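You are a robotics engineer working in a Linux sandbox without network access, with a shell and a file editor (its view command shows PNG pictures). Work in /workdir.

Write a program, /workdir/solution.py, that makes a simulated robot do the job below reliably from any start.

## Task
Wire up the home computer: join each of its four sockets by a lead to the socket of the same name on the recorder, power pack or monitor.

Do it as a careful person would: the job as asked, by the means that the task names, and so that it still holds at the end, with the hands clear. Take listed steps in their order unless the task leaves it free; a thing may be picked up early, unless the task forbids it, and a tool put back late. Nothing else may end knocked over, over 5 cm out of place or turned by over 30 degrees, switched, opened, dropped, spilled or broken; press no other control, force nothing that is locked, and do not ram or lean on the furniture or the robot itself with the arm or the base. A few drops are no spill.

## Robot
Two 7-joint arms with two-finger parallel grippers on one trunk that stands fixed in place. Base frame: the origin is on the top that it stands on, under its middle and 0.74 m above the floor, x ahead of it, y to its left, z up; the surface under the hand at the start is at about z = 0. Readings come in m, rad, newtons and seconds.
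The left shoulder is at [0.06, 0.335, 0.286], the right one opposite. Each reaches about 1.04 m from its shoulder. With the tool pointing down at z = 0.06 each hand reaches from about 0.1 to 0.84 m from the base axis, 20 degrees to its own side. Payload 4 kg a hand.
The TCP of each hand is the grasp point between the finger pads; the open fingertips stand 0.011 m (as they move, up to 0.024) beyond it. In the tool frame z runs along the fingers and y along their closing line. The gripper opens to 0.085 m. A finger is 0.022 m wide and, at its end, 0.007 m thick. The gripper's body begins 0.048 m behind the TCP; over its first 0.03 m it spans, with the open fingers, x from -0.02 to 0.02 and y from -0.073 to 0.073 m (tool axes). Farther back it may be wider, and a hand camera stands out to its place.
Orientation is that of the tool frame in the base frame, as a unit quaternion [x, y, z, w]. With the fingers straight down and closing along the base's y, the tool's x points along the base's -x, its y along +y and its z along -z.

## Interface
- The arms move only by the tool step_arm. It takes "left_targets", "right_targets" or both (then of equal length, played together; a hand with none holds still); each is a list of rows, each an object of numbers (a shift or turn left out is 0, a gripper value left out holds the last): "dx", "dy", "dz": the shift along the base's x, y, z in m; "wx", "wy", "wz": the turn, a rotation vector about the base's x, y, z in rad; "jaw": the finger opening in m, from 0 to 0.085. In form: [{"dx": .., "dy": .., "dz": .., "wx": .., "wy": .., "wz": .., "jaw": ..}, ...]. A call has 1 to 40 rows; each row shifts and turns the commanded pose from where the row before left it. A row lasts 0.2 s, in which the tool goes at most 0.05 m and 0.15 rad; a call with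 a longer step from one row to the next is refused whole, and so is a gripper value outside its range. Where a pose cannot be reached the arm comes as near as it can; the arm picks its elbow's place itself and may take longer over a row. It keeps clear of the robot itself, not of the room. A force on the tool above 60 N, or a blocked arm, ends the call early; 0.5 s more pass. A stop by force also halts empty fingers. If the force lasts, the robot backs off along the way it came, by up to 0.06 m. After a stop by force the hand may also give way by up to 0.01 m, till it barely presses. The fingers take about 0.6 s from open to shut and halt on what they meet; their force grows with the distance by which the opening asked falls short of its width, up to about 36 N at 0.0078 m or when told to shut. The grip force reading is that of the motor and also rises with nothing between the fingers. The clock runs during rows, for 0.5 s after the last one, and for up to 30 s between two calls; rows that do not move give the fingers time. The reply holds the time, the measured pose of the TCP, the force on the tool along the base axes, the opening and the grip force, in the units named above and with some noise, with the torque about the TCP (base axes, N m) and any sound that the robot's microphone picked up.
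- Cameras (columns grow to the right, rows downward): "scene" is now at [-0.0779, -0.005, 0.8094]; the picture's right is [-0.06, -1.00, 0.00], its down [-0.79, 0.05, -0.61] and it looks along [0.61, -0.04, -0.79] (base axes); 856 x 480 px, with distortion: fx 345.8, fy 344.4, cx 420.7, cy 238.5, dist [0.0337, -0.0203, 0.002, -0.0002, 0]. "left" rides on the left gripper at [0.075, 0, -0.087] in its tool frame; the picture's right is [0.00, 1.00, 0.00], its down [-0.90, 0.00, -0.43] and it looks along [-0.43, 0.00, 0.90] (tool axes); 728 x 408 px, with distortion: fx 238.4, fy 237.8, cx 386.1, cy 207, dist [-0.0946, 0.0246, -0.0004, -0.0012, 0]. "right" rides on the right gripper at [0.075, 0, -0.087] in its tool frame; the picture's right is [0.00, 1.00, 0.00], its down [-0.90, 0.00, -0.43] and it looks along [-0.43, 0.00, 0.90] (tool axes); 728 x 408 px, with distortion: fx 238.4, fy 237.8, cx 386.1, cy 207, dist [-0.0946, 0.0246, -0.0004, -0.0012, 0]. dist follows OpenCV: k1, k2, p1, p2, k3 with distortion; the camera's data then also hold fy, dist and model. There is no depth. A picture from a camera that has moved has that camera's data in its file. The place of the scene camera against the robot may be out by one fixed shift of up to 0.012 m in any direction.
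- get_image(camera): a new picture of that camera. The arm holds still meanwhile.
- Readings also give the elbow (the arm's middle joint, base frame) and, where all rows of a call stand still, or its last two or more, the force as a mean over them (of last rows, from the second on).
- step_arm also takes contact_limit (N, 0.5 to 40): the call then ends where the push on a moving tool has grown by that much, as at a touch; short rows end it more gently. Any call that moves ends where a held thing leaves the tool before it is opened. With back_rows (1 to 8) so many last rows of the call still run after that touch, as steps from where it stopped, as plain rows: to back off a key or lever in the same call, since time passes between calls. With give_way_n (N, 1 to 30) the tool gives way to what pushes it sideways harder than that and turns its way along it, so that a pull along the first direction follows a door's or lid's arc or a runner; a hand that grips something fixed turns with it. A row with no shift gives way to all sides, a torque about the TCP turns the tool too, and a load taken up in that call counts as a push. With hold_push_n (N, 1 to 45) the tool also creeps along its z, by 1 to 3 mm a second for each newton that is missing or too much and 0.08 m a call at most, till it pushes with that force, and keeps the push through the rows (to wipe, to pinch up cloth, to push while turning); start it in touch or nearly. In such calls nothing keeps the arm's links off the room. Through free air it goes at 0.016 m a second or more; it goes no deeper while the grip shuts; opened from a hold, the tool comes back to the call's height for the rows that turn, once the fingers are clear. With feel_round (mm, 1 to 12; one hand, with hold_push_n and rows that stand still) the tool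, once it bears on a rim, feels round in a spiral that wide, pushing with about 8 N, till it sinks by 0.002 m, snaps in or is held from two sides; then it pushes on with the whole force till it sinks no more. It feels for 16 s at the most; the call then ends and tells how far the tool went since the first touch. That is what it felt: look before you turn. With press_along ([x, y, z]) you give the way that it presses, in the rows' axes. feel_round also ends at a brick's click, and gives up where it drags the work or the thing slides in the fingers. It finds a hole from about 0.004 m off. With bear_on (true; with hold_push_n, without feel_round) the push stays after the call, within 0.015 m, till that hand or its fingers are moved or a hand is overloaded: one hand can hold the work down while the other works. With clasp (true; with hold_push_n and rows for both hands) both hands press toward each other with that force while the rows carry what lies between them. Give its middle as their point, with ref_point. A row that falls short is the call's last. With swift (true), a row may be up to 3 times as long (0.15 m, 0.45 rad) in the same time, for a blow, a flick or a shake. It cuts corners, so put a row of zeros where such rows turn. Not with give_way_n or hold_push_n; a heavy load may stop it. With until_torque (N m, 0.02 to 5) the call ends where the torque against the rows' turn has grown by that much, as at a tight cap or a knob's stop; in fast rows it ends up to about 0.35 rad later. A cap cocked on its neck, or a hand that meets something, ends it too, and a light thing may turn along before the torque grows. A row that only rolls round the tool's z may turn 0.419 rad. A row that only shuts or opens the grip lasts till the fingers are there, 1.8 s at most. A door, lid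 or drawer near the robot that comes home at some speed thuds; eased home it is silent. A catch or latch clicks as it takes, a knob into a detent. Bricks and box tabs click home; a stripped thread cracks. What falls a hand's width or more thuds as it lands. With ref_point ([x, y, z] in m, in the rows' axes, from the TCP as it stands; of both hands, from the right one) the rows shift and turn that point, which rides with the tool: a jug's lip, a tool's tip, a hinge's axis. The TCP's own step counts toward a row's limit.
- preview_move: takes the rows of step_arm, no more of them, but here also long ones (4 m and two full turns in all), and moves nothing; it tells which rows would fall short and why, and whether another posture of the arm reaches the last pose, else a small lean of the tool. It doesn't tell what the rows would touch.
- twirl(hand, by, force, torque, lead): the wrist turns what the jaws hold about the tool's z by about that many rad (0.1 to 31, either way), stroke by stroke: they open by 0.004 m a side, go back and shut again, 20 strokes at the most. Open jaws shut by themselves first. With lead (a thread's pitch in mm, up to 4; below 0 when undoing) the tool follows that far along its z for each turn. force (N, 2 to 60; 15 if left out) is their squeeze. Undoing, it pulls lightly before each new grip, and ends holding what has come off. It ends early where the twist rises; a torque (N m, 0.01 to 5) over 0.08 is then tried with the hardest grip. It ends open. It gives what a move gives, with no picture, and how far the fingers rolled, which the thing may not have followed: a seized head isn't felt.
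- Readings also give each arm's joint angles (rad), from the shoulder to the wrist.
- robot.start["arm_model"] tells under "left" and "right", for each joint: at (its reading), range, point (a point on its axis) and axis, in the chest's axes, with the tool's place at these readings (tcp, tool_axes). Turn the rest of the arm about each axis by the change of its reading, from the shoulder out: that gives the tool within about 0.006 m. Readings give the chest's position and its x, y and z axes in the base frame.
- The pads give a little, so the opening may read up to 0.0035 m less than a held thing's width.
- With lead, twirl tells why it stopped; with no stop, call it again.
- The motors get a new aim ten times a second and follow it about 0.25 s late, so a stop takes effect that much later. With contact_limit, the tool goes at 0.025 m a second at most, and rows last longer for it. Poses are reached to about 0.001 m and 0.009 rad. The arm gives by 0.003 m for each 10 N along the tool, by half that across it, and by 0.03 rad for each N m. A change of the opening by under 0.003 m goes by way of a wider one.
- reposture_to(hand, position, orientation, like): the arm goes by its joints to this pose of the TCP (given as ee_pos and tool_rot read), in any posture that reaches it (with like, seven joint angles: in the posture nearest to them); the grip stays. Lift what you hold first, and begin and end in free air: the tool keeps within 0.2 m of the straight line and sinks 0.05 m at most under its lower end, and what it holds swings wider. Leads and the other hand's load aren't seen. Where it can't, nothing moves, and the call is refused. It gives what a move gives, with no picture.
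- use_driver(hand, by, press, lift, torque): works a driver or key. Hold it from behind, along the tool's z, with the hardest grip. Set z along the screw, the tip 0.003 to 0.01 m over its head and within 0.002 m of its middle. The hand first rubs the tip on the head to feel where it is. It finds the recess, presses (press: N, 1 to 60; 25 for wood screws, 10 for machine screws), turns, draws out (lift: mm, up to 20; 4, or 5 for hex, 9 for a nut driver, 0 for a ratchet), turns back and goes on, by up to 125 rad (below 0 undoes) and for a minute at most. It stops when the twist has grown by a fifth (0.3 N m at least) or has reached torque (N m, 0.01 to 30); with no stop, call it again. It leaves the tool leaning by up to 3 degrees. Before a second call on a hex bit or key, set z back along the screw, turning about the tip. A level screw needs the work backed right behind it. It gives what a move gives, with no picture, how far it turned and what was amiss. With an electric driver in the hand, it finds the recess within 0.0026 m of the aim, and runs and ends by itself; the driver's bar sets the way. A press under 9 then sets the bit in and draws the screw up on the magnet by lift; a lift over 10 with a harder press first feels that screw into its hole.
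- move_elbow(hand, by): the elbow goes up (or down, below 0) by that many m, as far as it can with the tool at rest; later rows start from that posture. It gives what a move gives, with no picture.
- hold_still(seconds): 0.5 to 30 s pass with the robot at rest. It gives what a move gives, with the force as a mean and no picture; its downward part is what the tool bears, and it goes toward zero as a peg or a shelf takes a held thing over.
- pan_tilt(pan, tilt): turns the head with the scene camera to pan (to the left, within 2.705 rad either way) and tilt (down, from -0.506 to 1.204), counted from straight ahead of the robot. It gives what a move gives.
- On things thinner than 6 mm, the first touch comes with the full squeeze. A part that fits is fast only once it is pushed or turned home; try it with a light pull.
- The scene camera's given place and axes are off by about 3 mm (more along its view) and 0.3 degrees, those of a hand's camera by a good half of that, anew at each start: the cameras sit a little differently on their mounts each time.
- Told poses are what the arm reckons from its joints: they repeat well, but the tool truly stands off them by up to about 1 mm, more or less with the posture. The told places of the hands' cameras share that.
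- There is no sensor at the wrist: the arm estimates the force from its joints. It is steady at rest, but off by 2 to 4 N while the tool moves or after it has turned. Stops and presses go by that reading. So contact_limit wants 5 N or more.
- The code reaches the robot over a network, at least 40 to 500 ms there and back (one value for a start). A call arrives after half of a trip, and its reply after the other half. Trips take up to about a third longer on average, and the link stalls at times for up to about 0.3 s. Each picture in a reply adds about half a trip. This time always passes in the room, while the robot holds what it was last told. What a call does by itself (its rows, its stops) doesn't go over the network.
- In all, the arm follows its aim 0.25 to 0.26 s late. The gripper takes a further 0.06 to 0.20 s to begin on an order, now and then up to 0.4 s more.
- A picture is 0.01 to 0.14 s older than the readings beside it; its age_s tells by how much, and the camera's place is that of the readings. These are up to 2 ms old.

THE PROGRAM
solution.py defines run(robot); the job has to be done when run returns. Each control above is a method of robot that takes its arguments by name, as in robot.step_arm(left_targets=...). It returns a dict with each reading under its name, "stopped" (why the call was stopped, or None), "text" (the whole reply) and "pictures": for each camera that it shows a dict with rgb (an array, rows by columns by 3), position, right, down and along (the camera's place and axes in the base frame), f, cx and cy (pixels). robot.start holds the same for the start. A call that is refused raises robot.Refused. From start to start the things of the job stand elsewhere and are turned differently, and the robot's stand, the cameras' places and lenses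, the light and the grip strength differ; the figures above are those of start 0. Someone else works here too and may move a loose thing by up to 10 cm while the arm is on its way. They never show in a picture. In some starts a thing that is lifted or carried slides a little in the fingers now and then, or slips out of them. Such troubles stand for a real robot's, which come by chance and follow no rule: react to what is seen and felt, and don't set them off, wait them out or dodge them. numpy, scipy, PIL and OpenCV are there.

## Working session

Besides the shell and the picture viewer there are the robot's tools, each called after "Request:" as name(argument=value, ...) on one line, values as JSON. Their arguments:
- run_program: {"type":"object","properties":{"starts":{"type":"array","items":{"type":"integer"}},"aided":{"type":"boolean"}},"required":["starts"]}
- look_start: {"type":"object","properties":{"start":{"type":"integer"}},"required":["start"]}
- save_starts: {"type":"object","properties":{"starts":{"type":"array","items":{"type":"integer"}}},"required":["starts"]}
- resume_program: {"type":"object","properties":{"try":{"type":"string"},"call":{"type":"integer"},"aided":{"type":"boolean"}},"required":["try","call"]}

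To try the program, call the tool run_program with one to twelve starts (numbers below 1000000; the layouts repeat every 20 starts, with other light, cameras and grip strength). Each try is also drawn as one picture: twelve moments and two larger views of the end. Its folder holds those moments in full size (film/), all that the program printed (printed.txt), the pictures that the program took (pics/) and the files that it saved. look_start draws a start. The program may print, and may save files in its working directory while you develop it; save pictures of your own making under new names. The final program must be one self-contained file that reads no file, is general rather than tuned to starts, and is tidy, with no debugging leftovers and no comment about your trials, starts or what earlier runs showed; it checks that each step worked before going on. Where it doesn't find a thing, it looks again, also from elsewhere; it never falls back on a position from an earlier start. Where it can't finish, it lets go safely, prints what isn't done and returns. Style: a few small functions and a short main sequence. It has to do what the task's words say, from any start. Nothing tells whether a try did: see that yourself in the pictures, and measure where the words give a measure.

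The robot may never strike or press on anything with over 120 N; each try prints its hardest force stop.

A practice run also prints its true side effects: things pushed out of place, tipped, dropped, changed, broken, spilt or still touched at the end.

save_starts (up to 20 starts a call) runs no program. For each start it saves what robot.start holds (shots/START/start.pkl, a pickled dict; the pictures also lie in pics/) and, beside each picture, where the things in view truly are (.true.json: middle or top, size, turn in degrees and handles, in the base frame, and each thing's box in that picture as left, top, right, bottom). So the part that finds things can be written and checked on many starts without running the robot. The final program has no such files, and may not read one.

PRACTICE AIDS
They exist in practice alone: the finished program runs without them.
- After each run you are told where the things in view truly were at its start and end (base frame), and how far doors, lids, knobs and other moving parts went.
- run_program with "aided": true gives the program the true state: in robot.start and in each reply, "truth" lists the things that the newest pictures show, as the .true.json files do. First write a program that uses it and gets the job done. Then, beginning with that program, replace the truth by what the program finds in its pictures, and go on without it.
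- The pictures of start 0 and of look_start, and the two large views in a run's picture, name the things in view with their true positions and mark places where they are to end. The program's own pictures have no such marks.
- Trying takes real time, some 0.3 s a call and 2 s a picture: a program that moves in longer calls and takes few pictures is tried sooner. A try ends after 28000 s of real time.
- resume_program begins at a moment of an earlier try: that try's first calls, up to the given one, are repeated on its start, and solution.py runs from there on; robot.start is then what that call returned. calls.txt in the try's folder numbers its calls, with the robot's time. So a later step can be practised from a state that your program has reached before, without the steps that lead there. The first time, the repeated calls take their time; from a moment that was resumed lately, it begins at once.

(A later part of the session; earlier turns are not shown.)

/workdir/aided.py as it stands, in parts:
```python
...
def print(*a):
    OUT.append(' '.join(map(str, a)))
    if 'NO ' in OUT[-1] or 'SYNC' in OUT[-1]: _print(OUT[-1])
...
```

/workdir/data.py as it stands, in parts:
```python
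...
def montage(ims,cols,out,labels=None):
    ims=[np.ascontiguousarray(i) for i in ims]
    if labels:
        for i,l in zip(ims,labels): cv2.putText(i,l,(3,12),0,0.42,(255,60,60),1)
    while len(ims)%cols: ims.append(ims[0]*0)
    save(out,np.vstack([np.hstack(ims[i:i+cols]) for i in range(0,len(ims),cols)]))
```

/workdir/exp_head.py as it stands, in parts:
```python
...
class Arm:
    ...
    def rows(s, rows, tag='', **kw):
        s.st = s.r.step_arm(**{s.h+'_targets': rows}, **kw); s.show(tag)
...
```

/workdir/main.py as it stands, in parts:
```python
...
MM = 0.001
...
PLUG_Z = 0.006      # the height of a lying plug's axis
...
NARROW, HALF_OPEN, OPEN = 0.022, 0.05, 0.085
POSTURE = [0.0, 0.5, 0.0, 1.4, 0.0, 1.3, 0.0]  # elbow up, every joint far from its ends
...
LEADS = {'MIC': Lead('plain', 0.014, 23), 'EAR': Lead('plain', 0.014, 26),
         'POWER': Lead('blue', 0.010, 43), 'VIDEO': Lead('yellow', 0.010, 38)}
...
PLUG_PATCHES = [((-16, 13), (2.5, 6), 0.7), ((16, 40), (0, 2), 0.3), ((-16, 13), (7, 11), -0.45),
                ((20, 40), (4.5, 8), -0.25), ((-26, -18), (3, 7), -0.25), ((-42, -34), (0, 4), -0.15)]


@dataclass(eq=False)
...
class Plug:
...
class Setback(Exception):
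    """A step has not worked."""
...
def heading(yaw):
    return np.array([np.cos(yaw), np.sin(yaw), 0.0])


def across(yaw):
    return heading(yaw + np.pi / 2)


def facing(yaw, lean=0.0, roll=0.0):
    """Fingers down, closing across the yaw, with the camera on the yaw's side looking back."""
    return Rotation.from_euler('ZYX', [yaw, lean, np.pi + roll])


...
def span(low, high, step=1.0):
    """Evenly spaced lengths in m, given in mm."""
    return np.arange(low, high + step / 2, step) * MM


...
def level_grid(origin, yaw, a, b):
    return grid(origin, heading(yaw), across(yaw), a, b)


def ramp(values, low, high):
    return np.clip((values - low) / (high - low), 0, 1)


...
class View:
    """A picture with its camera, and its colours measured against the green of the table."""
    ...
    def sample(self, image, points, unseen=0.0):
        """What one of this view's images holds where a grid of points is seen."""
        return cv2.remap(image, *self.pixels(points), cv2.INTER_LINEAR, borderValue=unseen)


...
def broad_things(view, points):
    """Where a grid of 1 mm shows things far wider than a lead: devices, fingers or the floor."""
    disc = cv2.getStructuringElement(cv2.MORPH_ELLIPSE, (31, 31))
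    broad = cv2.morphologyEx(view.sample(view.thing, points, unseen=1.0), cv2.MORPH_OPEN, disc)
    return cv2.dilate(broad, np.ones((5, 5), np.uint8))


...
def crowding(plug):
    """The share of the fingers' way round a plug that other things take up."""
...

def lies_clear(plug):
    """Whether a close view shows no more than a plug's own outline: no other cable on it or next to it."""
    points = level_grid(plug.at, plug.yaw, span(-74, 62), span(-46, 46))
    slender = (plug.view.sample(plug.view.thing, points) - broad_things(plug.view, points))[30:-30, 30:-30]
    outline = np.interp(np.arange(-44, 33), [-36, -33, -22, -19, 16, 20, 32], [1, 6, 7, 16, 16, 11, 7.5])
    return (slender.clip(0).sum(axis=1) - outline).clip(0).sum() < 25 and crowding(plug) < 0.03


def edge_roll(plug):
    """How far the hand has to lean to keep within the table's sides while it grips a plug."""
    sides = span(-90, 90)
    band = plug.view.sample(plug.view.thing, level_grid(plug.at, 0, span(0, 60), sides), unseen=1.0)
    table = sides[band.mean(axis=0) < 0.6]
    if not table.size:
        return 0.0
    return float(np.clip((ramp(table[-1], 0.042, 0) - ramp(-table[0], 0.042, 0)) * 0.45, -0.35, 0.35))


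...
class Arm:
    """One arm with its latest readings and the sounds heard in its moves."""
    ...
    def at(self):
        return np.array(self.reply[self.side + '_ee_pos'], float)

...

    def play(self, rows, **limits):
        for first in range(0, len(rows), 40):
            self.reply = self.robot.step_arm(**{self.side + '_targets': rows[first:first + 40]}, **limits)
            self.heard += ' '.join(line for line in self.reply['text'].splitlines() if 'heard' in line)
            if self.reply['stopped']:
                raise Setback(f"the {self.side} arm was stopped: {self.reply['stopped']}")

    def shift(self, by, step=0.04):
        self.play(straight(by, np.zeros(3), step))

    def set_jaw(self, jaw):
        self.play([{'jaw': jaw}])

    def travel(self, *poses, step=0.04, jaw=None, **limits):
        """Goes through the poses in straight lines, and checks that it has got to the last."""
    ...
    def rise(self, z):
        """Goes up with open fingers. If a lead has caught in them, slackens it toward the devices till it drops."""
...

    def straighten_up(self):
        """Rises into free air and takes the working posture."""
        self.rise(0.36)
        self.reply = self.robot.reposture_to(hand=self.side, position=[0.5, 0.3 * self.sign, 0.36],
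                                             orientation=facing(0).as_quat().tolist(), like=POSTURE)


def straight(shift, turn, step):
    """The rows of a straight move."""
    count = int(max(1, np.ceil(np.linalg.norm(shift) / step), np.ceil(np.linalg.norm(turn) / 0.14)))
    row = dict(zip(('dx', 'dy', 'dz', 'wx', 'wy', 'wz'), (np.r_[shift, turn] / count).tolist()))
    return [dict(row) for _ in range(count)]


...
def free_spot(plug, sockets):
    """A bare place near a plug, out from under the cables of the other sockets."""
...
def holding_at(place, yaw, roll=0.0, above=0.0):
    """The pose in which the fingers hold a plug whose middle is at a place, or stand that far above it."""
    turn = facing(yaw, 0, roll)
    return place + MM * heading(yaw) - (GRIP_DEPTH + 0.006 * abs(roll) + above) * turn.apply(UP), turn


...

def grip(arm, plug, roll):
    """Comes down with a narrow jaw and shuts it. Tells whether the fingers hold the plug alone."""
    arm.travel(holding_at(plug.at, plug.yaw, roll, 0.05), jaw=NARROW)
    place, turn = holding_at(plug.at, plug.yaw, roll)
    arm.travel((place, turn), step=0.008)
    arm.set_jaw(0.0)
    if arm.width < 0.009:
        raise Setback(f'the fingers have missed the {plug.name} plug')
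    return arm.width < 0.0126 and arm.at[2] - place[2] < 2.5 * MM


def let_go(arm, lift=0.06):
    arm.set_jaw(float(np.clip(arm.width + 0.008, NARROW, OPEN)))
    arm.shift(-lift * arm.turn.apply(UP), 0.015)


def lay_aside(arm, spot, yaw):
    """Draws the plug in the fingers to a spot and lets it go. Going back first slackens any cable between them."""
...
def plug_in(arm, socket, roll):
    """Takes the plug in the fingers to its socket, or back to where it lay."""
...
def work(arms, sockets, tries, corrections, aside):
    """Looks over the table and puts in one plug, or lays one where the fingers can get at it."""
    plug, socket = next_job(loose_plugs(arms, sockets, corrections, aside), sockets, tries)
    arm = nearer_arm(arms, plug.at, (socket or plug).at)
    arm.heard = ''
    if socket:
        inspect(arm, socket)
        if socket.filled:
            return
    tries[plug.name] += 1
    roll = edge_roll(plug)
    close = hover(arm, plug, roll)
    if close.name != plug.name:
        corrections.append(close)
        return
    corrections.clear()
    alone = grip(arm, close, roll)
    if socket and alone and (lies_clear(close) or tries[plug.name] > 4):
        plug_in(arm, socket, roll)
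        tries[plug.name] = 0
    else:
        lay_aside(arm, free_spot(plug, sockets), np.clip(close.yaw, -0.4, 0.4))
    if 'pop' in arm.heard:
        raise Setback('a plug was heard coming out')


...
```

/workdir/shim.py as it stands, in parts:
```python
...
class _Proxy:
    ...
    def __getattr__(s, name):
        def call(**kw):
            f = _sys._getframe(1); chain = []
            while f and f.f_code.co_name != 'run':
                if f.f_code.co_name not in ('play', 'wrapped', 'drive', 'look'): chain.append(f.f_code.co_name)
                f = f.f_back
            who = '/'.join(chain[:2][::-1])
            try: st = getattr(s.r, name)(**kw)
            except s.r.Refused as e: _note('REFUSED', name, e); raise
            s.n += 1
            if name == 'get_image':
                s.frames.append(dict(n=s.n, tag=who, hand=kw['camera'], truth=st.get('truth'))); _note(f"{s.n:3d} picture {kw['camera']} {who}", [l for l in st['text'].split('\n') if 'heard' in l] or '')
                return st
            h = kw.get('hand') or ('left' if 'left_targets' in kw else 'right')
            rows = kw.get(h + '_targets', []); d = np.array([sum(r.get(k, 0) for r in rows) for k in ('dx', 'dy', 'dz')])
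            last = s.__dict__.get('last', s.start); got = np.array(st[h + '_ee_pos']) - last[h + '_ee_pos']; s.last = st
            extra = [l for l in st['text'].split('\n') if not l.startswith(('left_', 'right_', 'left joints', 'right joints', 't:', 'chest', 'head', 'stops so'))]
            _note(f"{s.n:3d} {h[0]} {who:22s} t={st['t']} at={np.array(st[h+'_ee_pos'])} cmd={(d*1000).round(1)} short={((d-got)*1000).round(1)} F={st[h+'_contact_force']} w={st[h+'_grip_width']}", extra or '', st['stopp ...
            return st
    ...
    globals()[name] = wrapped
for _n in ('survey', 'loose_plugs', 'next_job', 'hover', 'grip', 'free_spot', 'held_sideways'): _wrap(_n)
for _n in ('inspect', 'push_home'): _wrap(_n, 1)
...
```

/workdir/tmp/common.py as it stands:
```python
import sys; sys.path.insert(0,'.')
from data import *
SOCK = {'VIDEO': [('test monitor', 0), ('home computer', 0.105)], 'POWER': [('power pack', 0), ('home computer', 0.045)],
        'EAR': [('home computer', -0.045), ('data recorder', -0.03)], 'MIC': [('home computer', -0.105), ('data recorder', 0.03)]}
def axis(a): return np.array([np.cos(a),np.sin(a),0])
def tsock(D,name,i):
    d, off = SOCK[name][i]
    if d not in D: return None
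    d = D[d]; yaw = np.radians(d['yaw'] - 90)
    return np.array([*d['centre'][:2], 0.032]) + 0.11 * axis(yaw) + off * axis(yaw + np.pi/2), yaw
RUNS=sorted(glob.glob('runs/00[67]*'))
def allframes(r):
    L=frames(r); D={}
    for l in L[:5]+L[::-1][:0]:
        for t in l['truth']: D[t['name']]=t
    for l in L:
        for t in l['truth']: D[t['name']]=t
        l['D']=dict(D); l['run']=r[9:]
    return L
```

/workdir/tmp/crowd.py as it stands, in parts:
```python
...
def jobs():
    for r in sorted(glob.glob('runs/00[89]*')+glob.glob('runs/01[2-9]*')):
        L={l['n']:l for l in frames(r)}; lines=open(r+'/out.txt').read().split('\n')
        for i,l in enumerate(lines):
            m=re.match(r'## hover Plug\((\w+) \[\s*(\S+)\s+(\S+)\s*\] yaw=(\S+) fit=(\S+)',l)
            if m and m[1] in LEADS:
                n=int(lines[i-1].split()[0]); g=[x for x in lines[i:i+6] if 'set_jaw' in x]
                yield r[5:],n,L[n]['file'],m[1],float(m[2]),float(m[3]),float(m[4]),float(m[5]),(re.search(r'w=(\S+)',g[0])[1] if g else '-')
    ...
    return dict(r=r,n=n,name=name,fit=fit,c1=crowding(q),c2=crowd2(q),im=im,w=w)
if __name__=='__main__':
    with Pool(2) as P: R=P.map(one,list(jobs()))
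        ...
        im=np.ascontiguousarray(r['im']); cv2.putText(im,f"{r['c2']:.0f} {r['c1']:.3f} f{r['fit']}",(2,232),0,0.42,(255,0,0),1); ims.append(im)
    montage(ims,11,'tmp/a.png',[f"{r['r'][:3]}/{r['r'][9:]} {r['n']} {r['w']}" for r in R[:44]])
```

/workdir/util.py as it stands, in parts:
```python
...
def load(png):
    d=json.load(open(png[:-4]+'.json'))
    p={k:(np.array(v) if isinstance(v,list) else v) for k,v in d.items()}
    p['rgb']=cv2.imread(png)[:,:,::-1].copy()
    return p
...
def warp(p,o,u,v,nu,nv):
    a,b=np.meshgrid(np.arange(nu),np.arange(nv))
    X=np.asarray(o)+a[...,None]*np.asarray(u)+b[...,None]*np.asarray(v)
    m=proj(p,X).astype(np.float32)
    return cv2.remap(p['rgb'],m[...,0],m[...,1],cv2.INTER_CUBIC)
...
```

View /workdir/tmp/a.png

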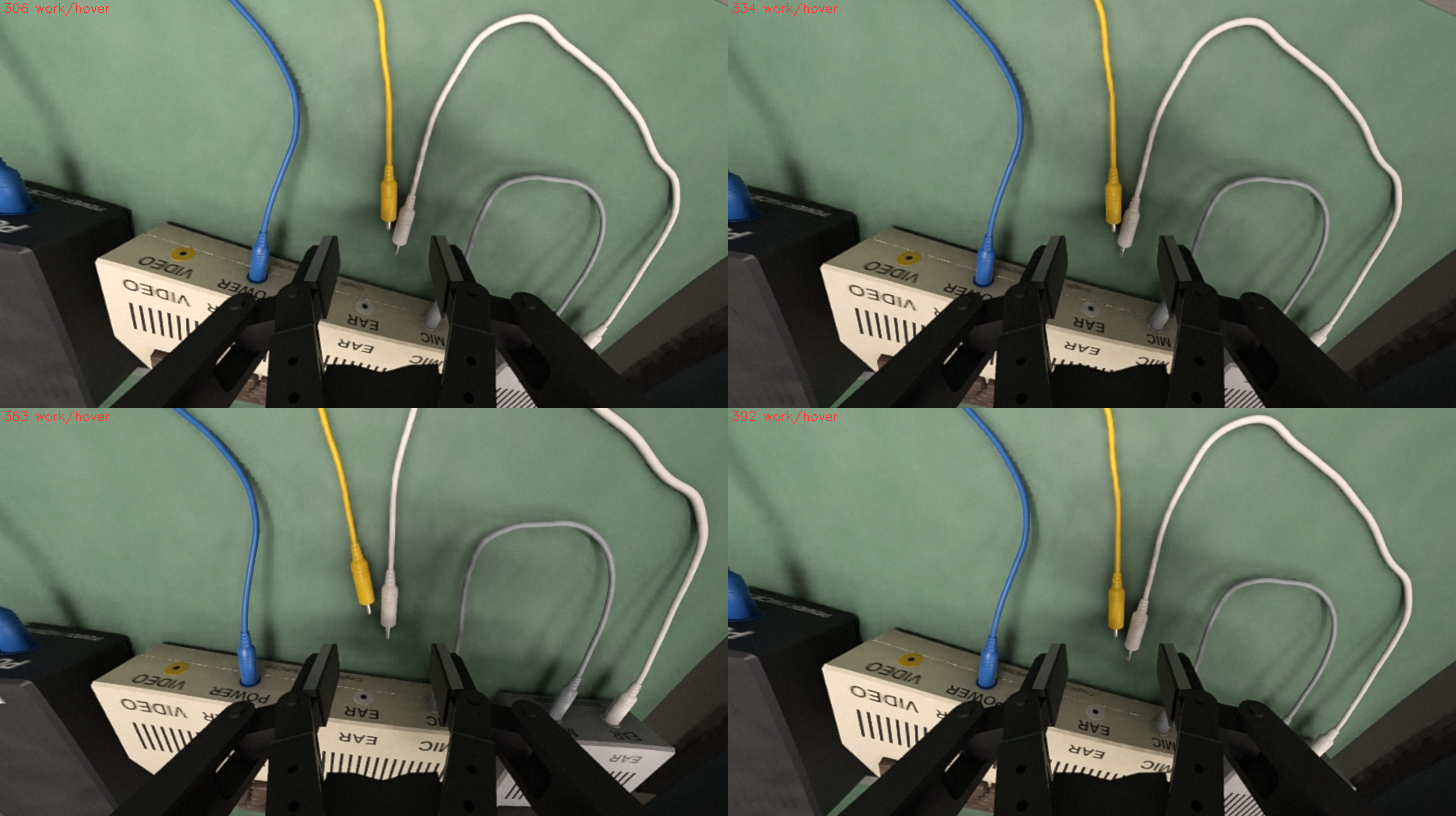

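```bash
cd /workdir; python3 - <<'E'
s=open('main.py').read()
def rep(a,b):
    global s
    assert s.count(a)==1,(s.count(a),a)
    s=s.replace(a,b)
a=s.index('def lies_clear(plug):'); b=s.index('def edge_roll(plug):')
s=s[:a]+'''def intrusion(plug, first, last):
    """The width of other leads in the fingers' way, for each mm along a plug, as a close view shows them."""
    points = level_grid(plug.at, plug.yaw, span(first - 30, last + 30), span(-49, 49))
    slender = (plug.view.sample(plug.view.thing, points) - broad_things(plug.view, points))[30:-30, 30:-30]
    outline = np.interp(np.arange(first, last + 1), *PLUG_OUTLINE)
    return (slender.clip(0).sum(axis=1) - outline).clip(0)


def lies_clear(plug):
    return intrusion(plug, -44, 32).sum() < 25 and crowding(plug) < 0.03


def roomiest_hold(plug):
    """How far behind its middle a plug or its cable leaves most room for the fingers."""
    behind, taken = span(-14, 40), np.convolve(intrusion(plug, -27, 53), np.ones(27) / 27, 'valid')
    return behind[np.argmin(taken + 25 * np.abs(behind))]


'''+s[b:]
rep('''((-42, -34), (0, 4), -0.15)]
''','''((-42, -34), (0, 4), -0.15)]
PLUG_OUTLINE = [-36, -33, -22, -19, 16, 20, 32], [1, 6, 7, 16, 16, 11, 7.5]  # places along it, and its greatest widths
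''')
a=s.index('    def play(self, rows'); b=s.index('    def shift(self')
s=s[:a]+'''    def heed(self, reply):
        self.reply = reply
        self.heard += ' '.join(line for line in reply['text'].splitlines() if 'heard' in line)
        if reply['stopped']:
            raise Setback(f"the {self.side} arm was stopped: {reply['stopped']}")

    def play(self, rows, **limits):
        for first in range(0, len(rows), 40):
            self.heed(self.robot.step_arm(**{self.side + '_targets': rows[first:first + 40]}, **limits))

'''+s[b:]
a=s.index('    def straighten_up(self):'); b=s.index('def straight(shift')
s=s[:a]+'''    def straighten_up(self):
        """Rises into free air and takes the working posture, with the elbow up so that it does not swing wide."""
        self.heed(self.robot.move_elbow(hand=self.side, by=0.2))
        self.rise(0.36)
        self.heed(self.robot.reposture_to(hand=self.side, position=[0.5, 0.3 * self.sign, 0.36],
                                          orientation=facing(0).as_quat().tolist(), like=POSTURE))


'''+s[b:]
a=s.index('def grip(arm'); b=s.index('def let_go(arm')
s=s[:a]+'''def grip(arm, plug, roll, behind):
    """Comes down with a narrow jaw, so far behind a plug's middle. Tells whether the fingers hold its body alone."""
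    hold = plug.at + behind * heading(plug.yaw)
    arm.travel(holding_at(hold, plug.yaw, roll, 0.05), jaw=NARROW)
    place, turn = holding_at(hold, plug.yaw, roll)
    arm.travel((place, turn), step=0.008)
    arm.set_jaw(0.0)
    if arm.width < 0.5 * MM:
        raise Setback(f'the fingers have missed the {plug.name} plug')
    return 0.009 < arm.width < 0.0126 and arm.at[2] - place[2] < 2.5 * MM


'''+s[b:]
rep('''    alone = grip(arm, close, roll)
    if socket and alone and (lies_clear(close) or tries[plug.name] > 4):
        plug_in(arm, socket, roll)
        tries[plug.name] = 0
    else:
        lay_aside(arm, free_spot(plug, sockets), np.clip(close.yaw, -0.4, 0.4))
''','''    ready = socket and (lies_clear(close) or tries[plug.name] > 4 and roomiest_hold(close) == 0)
    behind, yaw = 0 if ready else roomiest_hold(close), np.clip(close.yaw, -0.4, 0.4)
    if grip(arm, close, roll, behind) and ready:
        plug_in(arm, socket, roll)
        tries[plug.name] = 0
    else:
        lay_aside(arm, free_spot(plug, sockets) + behind * heading(yaw), yaw)
''')
open('main.py','w').write(s)
t=open('shim.py').read()
t=t.replace("""st[h + '_joint angles'] if name != 'step_arm' else '')""","""st[h + '_joint angles'] if name != 'step_arm' else '', 'E', np.round(st[h + '_elbow'], 3))""")
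t=t.replace("('play', 'wrapped'","('play', 'heed', 'wrapped'").replace("'free_spot', ","'free_spot', 'roomiest_hold', ")
open('shim.py','w').write(t)
E
cat > tmp/crowd4.py <<'E'
import sys; sys.path.insert(0,"/workdir/tmp"); sys.path.insert(0,"/workdir")
from crowd import *
def one(j):
    r,n,f,name,x,y,yaw,fit,w=j
    p=load(f); v=View(p); q=Plug(LEADS[name].hue,np.array([x,y,PLUG_Z]),np.radians(yaw),fit,v,name)
    im=warp(p,q.at+0.06*heading(q.yaw)+0.03*across(q.yaw),-0.0004*across(q.yaw),-0.0004*heading(q.yaw),150,260)
    return dict(r=r,n=n,name=name,fit=fit,c1=crowding(q),c2=intrusion(q,-44,32).sum(),im=im,w=w,s=roomiest_hold(q))
if __name__=='__main__':
    with Pool(2) as P: R=P.map(one,[j for j in jobs() if j[0][:3] in('012','013','014','019')])
    R.sort(key=lambda r:-r['c2']); print(len(R),np.percentile([r['c2'] for r in R],[50,75,80,85,90,95]))
    print('crowding only:',[(r['r'],r['n'],round(r['c2']),round(float(r['c1']),3)) for r in R if r['c2']<25 and r['c1']>0.03])
    ims=[]
    for r in R[:44]:
        im=np.ascontiguousarray(r['im']); cv2.putText(im,f"{r['c2']:.0f} {r['c1']:.3f} s{r['s']*1000:.0f}",(2,252),0,0.42,(255,0,0),1)
        y=int(150-r['s']/0.0004)
        for a,b in ((30,47),(103,120)): cv2.rectangle(im,(a,y-27),(b,y+27),(255,0,255),1)
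        ims.append(im)
    montage(ims,11,'tmp/a.png',[f"{r['r'][:3]}/{r['r'][9:]} {r['n']} {r['w']}" for r in R[:44]])
E
sed -i "s#glob.glob('runs/00\[89\]\*')+glob.glob('runs/01\[2-9\]\*')#glob.glob('runs/01[2349]*')#" tmp/crowd.py; python3 tmp/crowd4.py
```

```text
240 [ 0.      0.9838  2.3816  4.4707 12.7071 83.413 ]
crowding only: [('014_start8', 79, 1, 0.091)]
```

View /workdir/tmp/a.png

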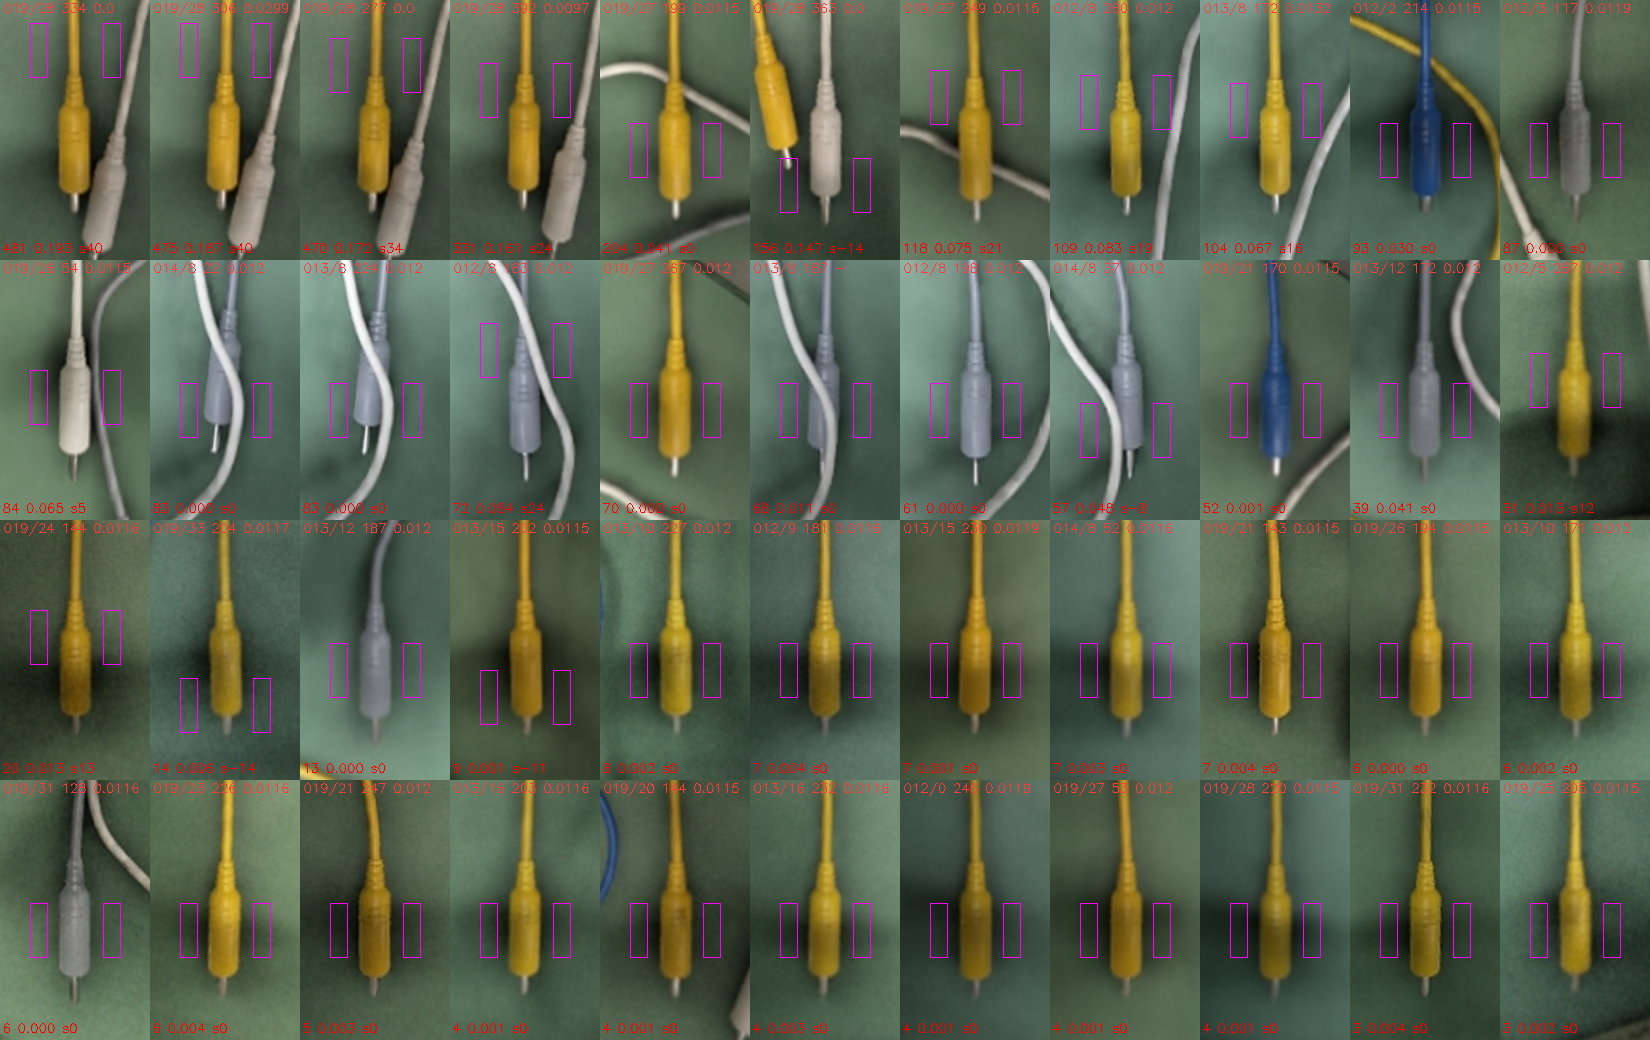

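```bash
cd /workdir; python3 - <<'E'
s=open('main.py').read()
def rep(a,b):
    global s
    assert s.count(a)==1,(s.count(a),a)
    s=s.replace(a,b)
rep("    return (slender.clip(0).sum(axis=1) - outline).clip(0)","    return (ramp(slender, 0.3, 0.9).sum(axis=1) - outline).clip(0)")
rep("intrusion(plug, -44, 32).sum() < 25","intrusion(plug, -36, 32).sum() < 20")
open('main.py','w').write(s)
E
sed -i 's/intrusion(q,-44,32)/intrusion(q,-36,32)/; s/R\[:44\]/R[:33]/g; s/<25/<20/' tmp/crowd4.py; python3 tmp/crowd4.py
```

```text
240 [ 0.      0.0558  0.4392  1.2804  5.4151 33.1623]
crowding only: [('014_start8', 37, 17, 0.048), ('014_start8', 79, 0, 0.091)]
```

View /workdir/tmp/a.png

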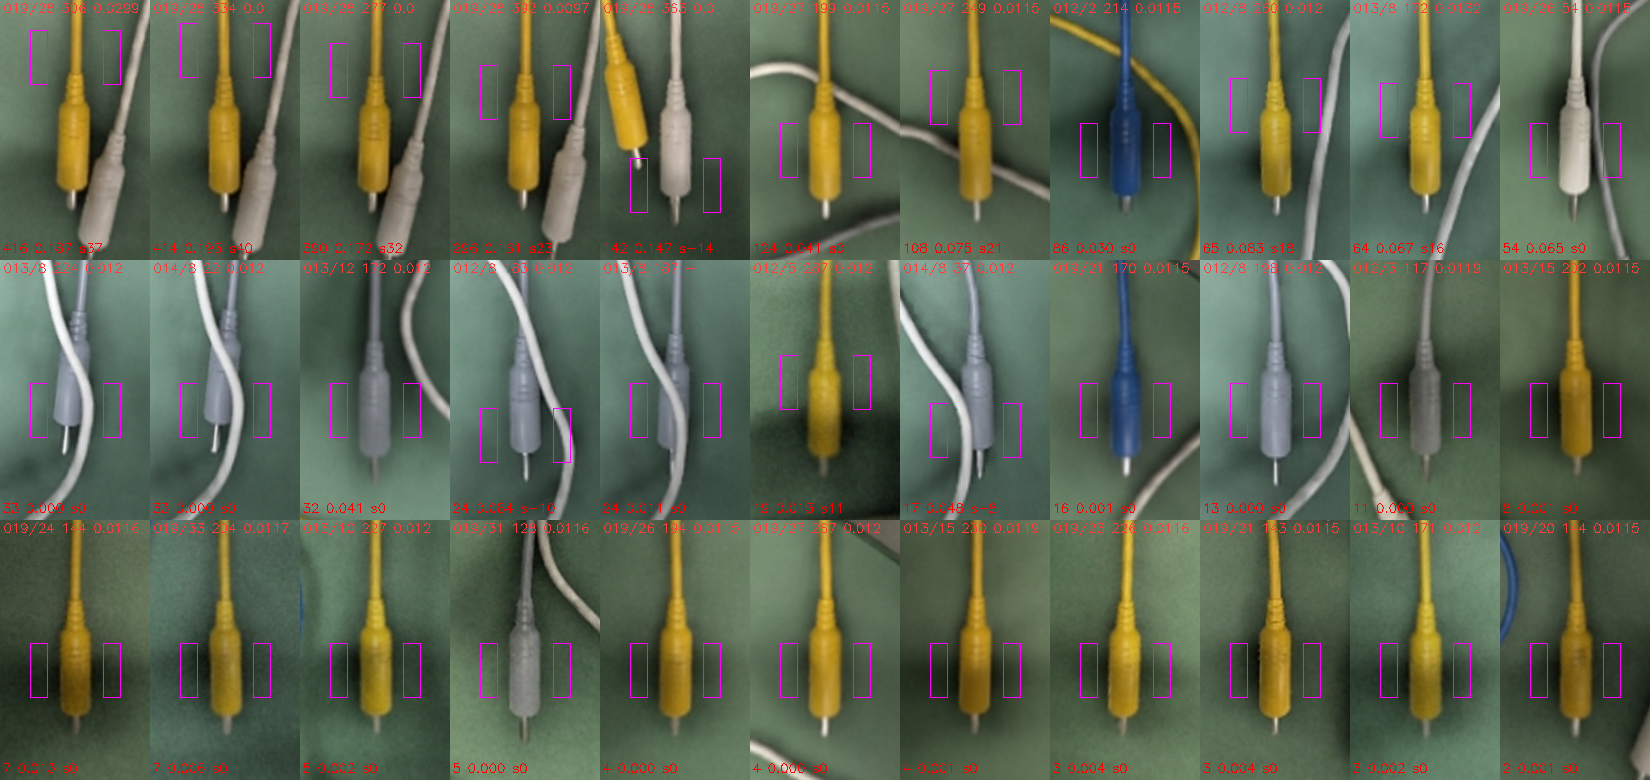

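```bash
cd /workdir; cat > tmp/crowd5.py <<'E'
import sys; sys.path.insert(0,"/workdir/tmp"); sys.path.insert(0,"/workdir")
from crowd import *
def one(j):
    r,n,f,name,x,y,yaw,fit,w=j
    v=View(load(f)); q=Plug(LEADS[name].hue,np.array([x,y,PLUG_Z]),np.radians(yaw),fit,v,name)
    points = level_grid(q.at, q.yaw, span(-74, 83), span(-49, 49))
    sl = (v.sample(v.thing, points) - broad_things(v, points))[30:-30, 30:-30]
    return dict(r=r,n=n,name=name,c1=crowding(q),W=ramp(sl,0.3,0.9).sum(axis=1))
if __name__=='__main__':
    with Pool(2) as P: R=P.map(one,list(jobs()))
    pickle.dump(R,open('tmp/W.pkl','wb'))
    X=np.arange(-44,54); idx=[0,4,8,12,16,20,23,25,28,44,56,58,60,62,64,68,72,76,84,96]
    print('     ',X[idx])
    for name in LEADS:
        W=np.array([r['W'] for r in R if r['name']==name and r['c1']<0.02])
        for p in (50,93): print(name,p,np.percentile(W,p,axis=0)[idx].round(1))
E
python3 tmp/crowd5.py
```

```text
      [-44 -40 -36 -32 -28 -24 -21 -19 -16   0  12  14  16  18  20  24  28  32  40  52]
MIC 50 [ 0.   0.   0.   0.   0.6  2.3  2.6  3.7  9.4 11.7 11.5 11.   9.2  7.3  6.9  6.   4.7  3.4  3.3  3.2]
MIC 93 [ 5.6  0.8  0.9  0.7  2.5  3.6  3.6  4.9 10.6 12.3 12.2 11.8 10.6  8.7  7.6  6.8  5.5  4.5  4.5  4.5]
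EAR 50 [ 0.   0.   0.   0.   0.   2.1  2.6  3.5 10.1 12.4 12.2 11.8 10.3  8.3  7.6  6.8  5.4  4.1  3.9  3.8]
EAR 93 [ 0.   0.   0.   0.   1.6  3.1  3.8  5.8 11.2 13.  12.9 12.6 11.4  9.1  8.1  7.1  6.2  4.7  4.4  4.4]
POWER 50 [ 0.   0.   0.   0.   0.   2.4  3.8  6.  12.3 14.3 14.  13.3 12.   9.8  9.   8.2  6.9  5.4  5.4  5.2]
POWER 93 [ 0.   0.   0.   0.   0.   3.4  4.6  8.8 13.  15.  14.7 14.1 13.2 11.1  9.6  8.9  7.5  5.9  7.1 10.2]
VIDEO 50 [ 0.   0.   0.   0.   0.   2.4  3.4  8.3 13.5 15.6 14.8 14.1 12.9 10.7 10.   8.9  7.6  6.1  6.   6. ]
VIDEO 93 [ 0.   0.   0.   0.   0.   3.   4.5 10.7 14.3 16.5 15.6 15.  14.  11.6 10.5  9.3  8.2  6.8  6.5  6.3]
```

```bash
cd /workdir; python3 - <<'E'
import pickle,numpy as np
R=pickle.load(open('tmp/W.pkl','rb')); X=np.arange(-44,54)
o=np.interp(X,[-34,-29,-22,-17,15,20,32],[0.5,3,4,13.5,13.5,8.5,5.5])
for r in R: r['e']=(r['W']-o*(1 if r['name'] in('MIC','EAR') else 1.35)).clip(0)[8:77].sum()
R.sort(key=lambda r:-r['e'])
print([(r['r'][:3]+'/'+r['r'][9:],r['n'],r['name'],round(r['e']),round(float(r['c1']),3)) for r in R[:30]])
E
```

```text
[('019/28', 306, 'VIDEO', 383, 0.187), ('019/28', 334, 'VIDEO', 382, 0.193), ('019/28', 277, 'VIDEO', 361, 0.172), ('019/28', 392, 'VIDEO', 281, 0.161), ('019/28', 363, 'EAR', 241, 0.147), ('019/26', 54, 'EAR', 194, 0.065), ('012/8', 183, 'MIC', 164, 0.084), ('019/27', 199, 'VIDEO', 139, 0.041), ('014/8', 22, 'MIC', 120, 0.0), ('013/8', 224, 'MIC', 119, 0.0), ('014/8', 37, 'MIC', 107, 0.048), ('013/8', 187, 'EAR', 98, 0.011), ('012/2', 214, 'POWER', 82, 0.03), ('013/12', 172, 'MIC', 82, 0.041), ('019/27', 249, 'VIDEO', 66, 0.075), ('012/8', 198, 'MIC', 52, 0.0), ('013/8', 172, 'VIDEO', 47, 0.067), ('019/21', 170, 'POWER', 46, 0.001), ('014/8', 79, 'MIC', 45, 0.091), ('012/8', 260, 'VIDEO',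 42, 0.083), ('012/3', 117, 'MIC', 26, 0.0), ('019/31', 128, 'MIC', 15, 0.0), ('019/27', 267, 'VIDEO', 7, 0.0), ('019/31', 110, 'EAR', 7, 0.003), ('019/31', 158, 'EAR', 1, 0.011), ('012/5', 287, 'VIDEO', 1, 0.013), ('019/23', 196, 'EAR', 0, 0.0), ('012/0', 212, 'EAR', 0, 0.0), ('013/16', 112, 'EAR', 0, 0.0), ('013/10', 139, 'MIC', 0, 0.0)]
```

```bash
cd /workdir; python3 - <<'E'
s=open('main.py').read()
def rep(a,b):
    global s
    assert s.count(a)==1,(s.count(a),a)
    s=s.replace(a,b)
rep("PLUG_OUTLINE = [-36, -33, -22, -19, 16, 20, 32], [1, 6, 7, 16, 16, 11, 7.5]  # places along it, and its greatest widths",
    "# Places along a plug and its widths there, in mm. Strong colours bleed in a picture and look a third wider.\nPLUG_OUTLINE = [-34, -29, -22, -17, 15, 20, 32], [0.5, 3, 4, 13.5, 13.5, 8.5, 5.5]")
rep("*PLUG_OUTLINE)\n","*PLUG_OUTLINE) * (1 if plug.hue == 'plain' else 1.35)\n")
rep("intrusion(plug, -36, 32).sum() < 20 and crowding(plug) < 0.03","intrusion(plug, -36, 32).sum() < 35")
open('main.py','w').write(s)
E
cat main.py > solution.py; cat >> solution.py <<'E'
def run(robot):
    for side in ('right', 'left'):
        arm = Arm(robot, side)
        show = lambda: print(side[0], arm.reply[side + '_joint angles'][:3], np.round(arm.reply[side + '_elbow'], 2), [l for l in arm.reply['text'].splitlines() if 'lean' in l or 'press' in l or 'stopped' in l])
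        show()
        arm.heed(robot.move_elbow(hand=side, by=0.2)); show()
        arm.straighten_up(); show()
E
```

```text
(no output)
```

Request:
run_program(starts=[28,128,138,106], aided=true)

```text
start 28: the program ran to its end; ended at 28 s after 10 calls; force stops 0; side effects: none; picture: runs/021_start28/film.png
truly, at the start (base frame, m): white lead middle [0.666, -0.255, 0.004]; white plug middle [0.524, -0.157, 0.006], turned 99.0 degrees; white plug middle [0.561, -0.393, 0.006], turned 99.0 degrees; grey lead middle [0.681, -0.221, 0.003]; grey plug middle [0.568, -0.217, 0.006], turned 124.0 degrees; grey plug middle [0.64, -0.325, 0.006], turned 123.0 degrees; blue lead middle [0.729, 0.042, -0.004]; blue plug middle [0.605, -0.075, 0.006], turned 88.0 degrees; blue plug middle [0.655, 0.175, 0.006], turned 85.0 degrees; yellow lead middle [0.679, 0.115, 0.002]; yellow plug middle [0.59, -0.109, 0.006], turned 105.0 degrees; yellow plug middle [0.518, 0.28, 0.006], turned 102.0 degrees; data recorder middle [0.358, -0.349, 0.033], turned 91.0 degrees; power resistor middle [0.498, -0.565, 0.115], turned 98.0 degrees; fume fan plug middle [0.292, -0.582, 0.143], turned 90.0 degrees; power pack middle [0.345, 0.115, 0.031], turned 90.0 degrees
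truly, at the end (base frame, m): white lead middle [0.666, -0.255, 0.004]; white plug middle [0.524, -0.157, 0.006], turned 99.0 degrees; white plug middle [0.561, -0.393, 0.006], turned 99.0 degrees; grey lead middle [0.681, -0.221, 0.003]; grey plug middle [0.568, -0.217, 0.006], turned 124.0 degrees; grey plug middle [0.64, -0.325, 0.006], turned 123.0 degrees; blue lead middle [0.729, 0.042, -0.004]; blue plug middle [0.605, -0.075, 0.006], turned 88.0 degrees; blue plug middle [0.655, 0.175, 0.006], turned 85.0 degrees; yellow lead middle [0.679, 0.115, 0.002]; yellow plug middle [0.59, -0.109, 0.006], turned 105.0 degrees; yellow plug middle [0.518, 0.28, 0.006], turned 102.0 degrees; test monitor middle [0.35, 0.293, 0.095], turned 87.0 degrees; power resistor middle [0.498, -0.565, 0.115], turned 98.0 degrees; data recorder middle [0.358, -0.349, 0.033], turned 91.0 degrees; fume fan plug middle [0.292, -0.582, 0.143], turned 90.0 degrees
r [2.121, -0.723, 1.358] [ 0.21 -0.56  0.61] []
r [2.162, -0.281, 1.957] [ 0.13 -0.41  0.69] []
r [0.073, 0.304, 0.014] [ 0.19 -0.33  0.69] []
l [0.379, 0.417, -0.349] [0.22 0.27 0.67] []
l [0.379, 0.417, -0.349] [0.22 0.27 0.67] []
l [0.08, 0.305, 0.023] [0.19 0.32 0.69] []

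start 128: the program ran to its end; ended at 32 s after 10 calls; force stops 0; side effects: none; picture: runs/021_start128/film.png
truly, at the start (base frame, m): white lead middle [0.666, -0.255, 0.004]; white plug middle [0.524, -0.157, 0.006], turned 99.0 degrees; white plug middle [0.561, -0.393, 0.006], turned 99.0 degrees; grey lead middle [0.681, -0.221, 0.003]; grey plug middle [0.568, -0.217, 0.006], turned 124.0 degrees; grey plug middle [0.64, -0.325, 0.006], turned 123.0 degrees; blue lead middle [0.729, 0.042, -0.004]; blue plug middle [0.605, -0.075, 0.006], turned 88.0 degrees; blue plug middle [0.655, 0.175, 0.006], turned 85.0 degrees; yellow lead middle [0.679, 0.115, 0.002]; yellow plug middle [0.59, -0.109, 0.006], turned 105.0 degrees; yellow plug middle [0.518, 0.28, 0.006], turned 102.0 degrees; data recorder middle [0.358, -0.349, 0.033], turned 91.0 degrees; power resistor middle [0.498, -0.565, 0.115], turned 98.0 degrees; test monitor middle [0.35, 0.293, 0.095], turned 87.0 degrees; fume fan plug middle [0.292, -0.582, 0.143], turned 90.0 degrees
truly, at the end (base frame, m): white lead middle [0.666, -0.255, 0.004]; white plug middle [0.524, -0.157, 0.006], turned 99.0 degrees; white plug middle [0.561, -0.393, 0.006], turned 99.0 degrees; grey lead middle [0.681, -0.221, 0.003]; grey plug middle [0.568, -0.217, 0.006], turned 124.0 degrees; grey plug middle [0.64, -0.325, 0.006], turned 123.0 degrees; blue lead middle [0.729, 0.042, -0.004]; blue plug middle [0.605, -0.075, 0.006], turned 88.0 degrees; blue plug middle [0.655, 0.175, 0.006], turned 85.0 degrees; yellow lead middle [0.679, 0.115, 0.002]; yellow plug middle [0.59, -0.109, 0.006], turned 105.0 degrees; yellow plug middle [0.518, 0.28, 0.006], turned 102.0 degrees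; test monitor middle [0.35, 0.293, 0.095], turned 87.0 degrees; power resistor middle [0.498, -0.565, 0.115], turned 98.0 degrees; data recorder middle [0.358, -0.349, 0.033], turned 91.0 degrees; fume fan plug middle [0.292, -0.582, 0.143], turned 90.0 degrees
r [2.117, -0.686, 1.449] [ 0.21 -0.55  0.62] []
r [2.251, -0.278, 2.075] [ 0.14 -0.41  0.69] []
r [0.082, 0.305, 0.021] [ 0.19 -0.32  0.69] []
l [-0.024, 0.316, -0.665] [0.19 0.34 0.69] []
l [0.187, 0.272, -0.353] [0.17 0.31 0.69] []
l [0.086, 0.309, 0.031] [0.19 0.32 0.69] []

start 138: the program ran to its end; ended at 32 s after 10 calls; force stops 0; side effects: none; picture: runs/021_start138/film.png
truly, at the start (base frame, m): white lead middle [0.578, -0.326, 0.002]; white plug middle [0.453, -0.206, 0.006], turned 90.0 degrees; white plug middle [0.452, -0.446, 0.006], turned 90.0 degrees; grey lead middle [0.548, -0.342, 0.003]; grey plug middle [0.48, -0.253, 0.006], turned 73.0 degrees; grey plug middle [0.441, -0.377, 0.006], turned 73.0 degrees; blue lead middle [0.531, 0.059, 0.002]; blue plug middle [0.443, -0.075, 0.006], turned 96.0 degrees; blue plug middle [0.418, 0.174, 0.006], turned 96.0 degrees; yellow lead middle [0.612, 0.003, -0.004]; yellow plug middle [0.426, -0.146, 0.006], turned 73.0 degrees; yellow plug middle [0.542, 0.231, 0.006], turned 74.0 degrees; data recorder middle [0.258, -0.389, 0.033], turned 93.0 degrees; power resistor middle [0.398, -0.615, 0.115], turned 98.0 degrees; home computer middle [0.245, -0.152, 0.032], turned 90.0 degrees; fuse middle [0.4, -0.685, 0.113], turned -175.0 degrees
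truly, at the end (base frame, m): white lead middle [0.578, -0.326, 0.002]; white plug middle [0.453, -0.206, 0.006], turned 90.0 degrees; white plug middle [0.452, -0.446, 0.006], turned 90.0 degrees; grey lead middle [0.548, -0.342, 0.003]; grey plug middle [0.48, -0.253, 0.006], turned 73.0 degrees; grey plug middle [0.441, -0.377, 0.006], turned 73.0 degrees; blue lead middle [0.531, 0.059, 0.002]; blue plug middle [0.443, -0.075, 0.006], turned 96.0 degrees; blue plug middle [0.418, 0.174, 0.006], turned 96.0 degrees; yellow lead middle [0.612, 0.003, -0.004]; yellow plug middle [0.426, -0.146, 0.006], turned 73.0 degrees; yellow plug middle [0.542, 0.231, 0.006], turned 74.0 degrees; test monitor middle [0.254, 0.217, 0.095], turned 90.0 degrees; power resistor middle [0.398, -0.615, 0.115], turned 98.0 degrees; data recorder middle [0.258, -0.389, 0.033], turned 93.0 degrees; home computer middle [0.245, -0.152, 0.032], turned 90.0 degrees
r [-2.238, -0.777, -1.347] [ 0.24 -0.09  0.58] []
r [-2.731, -0.206, -2.524] [ 0.14 -0.28  0.7 ] []
r [0.058, 0.305, -0.01] [ 0.19 -0.33  0.69] []
l [0.665, 0.483, -0.002] [0.22 0.21 0.66] []
l [0.665, 0.483, -0.002] [0.22 0.21 0.66] []
l [0.087, 0.304, 0.037] [0.19 0.32 0.69] []

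start 106: the program ran to its end; ended at 30 s after 10 calls; force stops 0; side effects: none; picture: runs/021_start106/film.png
truly, at the start (base frame, m): white lead middle [0.632, -0.352, 0.002]; white plug middle [0.551, -0.199, 0.006], turned 72.0 degrees; white plug middle [0.476, -0.427, 0.006], turned 72.0 degrees; grey lead middle [0.568, -0.272, 0.003]; grey plug middle [0.475, -0.205, 0.006], turned 91.0 degrees; grey plug middle [0.477, -0.335, 0.006], turned 91.0 degrees; blue lead middle [0.575, 0.116, 0.002]; blue plug middle [0.465, -0.001, 0.006], turned 86.0 degrees; blue plug middle [0.484, 0.248, 0.006], turned 86.0 degrees; yellow lead middle [0.661, 0.086, -0.01]; yellow plug middle [0.503, -0.094, 0.006], turned 86.0 degrees; yellow plug middle [0.551, 0.295, 0.006], turned 83.0 degrees; power pack middle [0.295, 0.115, 0.031], turned 90.0 degrees; data recorder middle [0.295, -0.348, 0.033], turned 90.0 degrees; test monitor middle [0.295, 0.273, 0.095], turned 90.0 degrees; home computer middle [0.308, -0.106, 0.032], turned 91.0 degrees
truly, at the end (base frame, m): white lead middle [0.632, -0.352, 0.002]; white plug middle [0.551, -0.199, 0.006], turned 72.0 degrees; white plug middle [0.476, -0.427, 0.006], turned 72.0 degrees; grey lead middle [0.568, -0.272, 0.003]; grey plug middle [0.475, -0.205, 0.006], turned 91.0 degrees; grey plug middle [0.477, -0.335, 0.006], turned 91.0 degrees; blue lead middle [0.575, 0.116, 0.002]; blue plug middle [0.465, -0.001, 0.006], turned 86.0 degrees; blue plug middle [0.484, 0.248, 0.006], turned 86.0 degrees; yellow lead middle [0.661, 0.086, -0.01]; yellow plug middle [0.503, -0.094, 0.006], turned 86.0 degrees; yellow plug middle [0.551, 0.295, 0.006], turned 83.0 degrees; test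 monitor middle [0.295, 0.273, 0.095], turned 90.0 degrees; power resistor middle [0.448, -0.565, 0.115], turned 98.0 degrees; data recorder middle [0.295, -0.348, 0.033], turned 90.0 degrees; fuse middle [0.45, -0.635, 0.113], turned -175.0 degrees
r [2.0, -0.557, 1.204] [ 0.16 -0.52  0.65] []
r [1.59, -0.162, 1.283] [ 0.07 -0.39  0.7 ] []
r [0.065, 0.307, -0.005] [ 0.19 -0.33  0.69] []
l [0.443, 0.237, -0.321] [0.15 0.29 0.7 ] []
l [0.443, 0.237, -0.321] [0.15 0.29 0.7 ] []
l [0.086, 0.304, 0.035] [0.19 0.32 0.69] []
```

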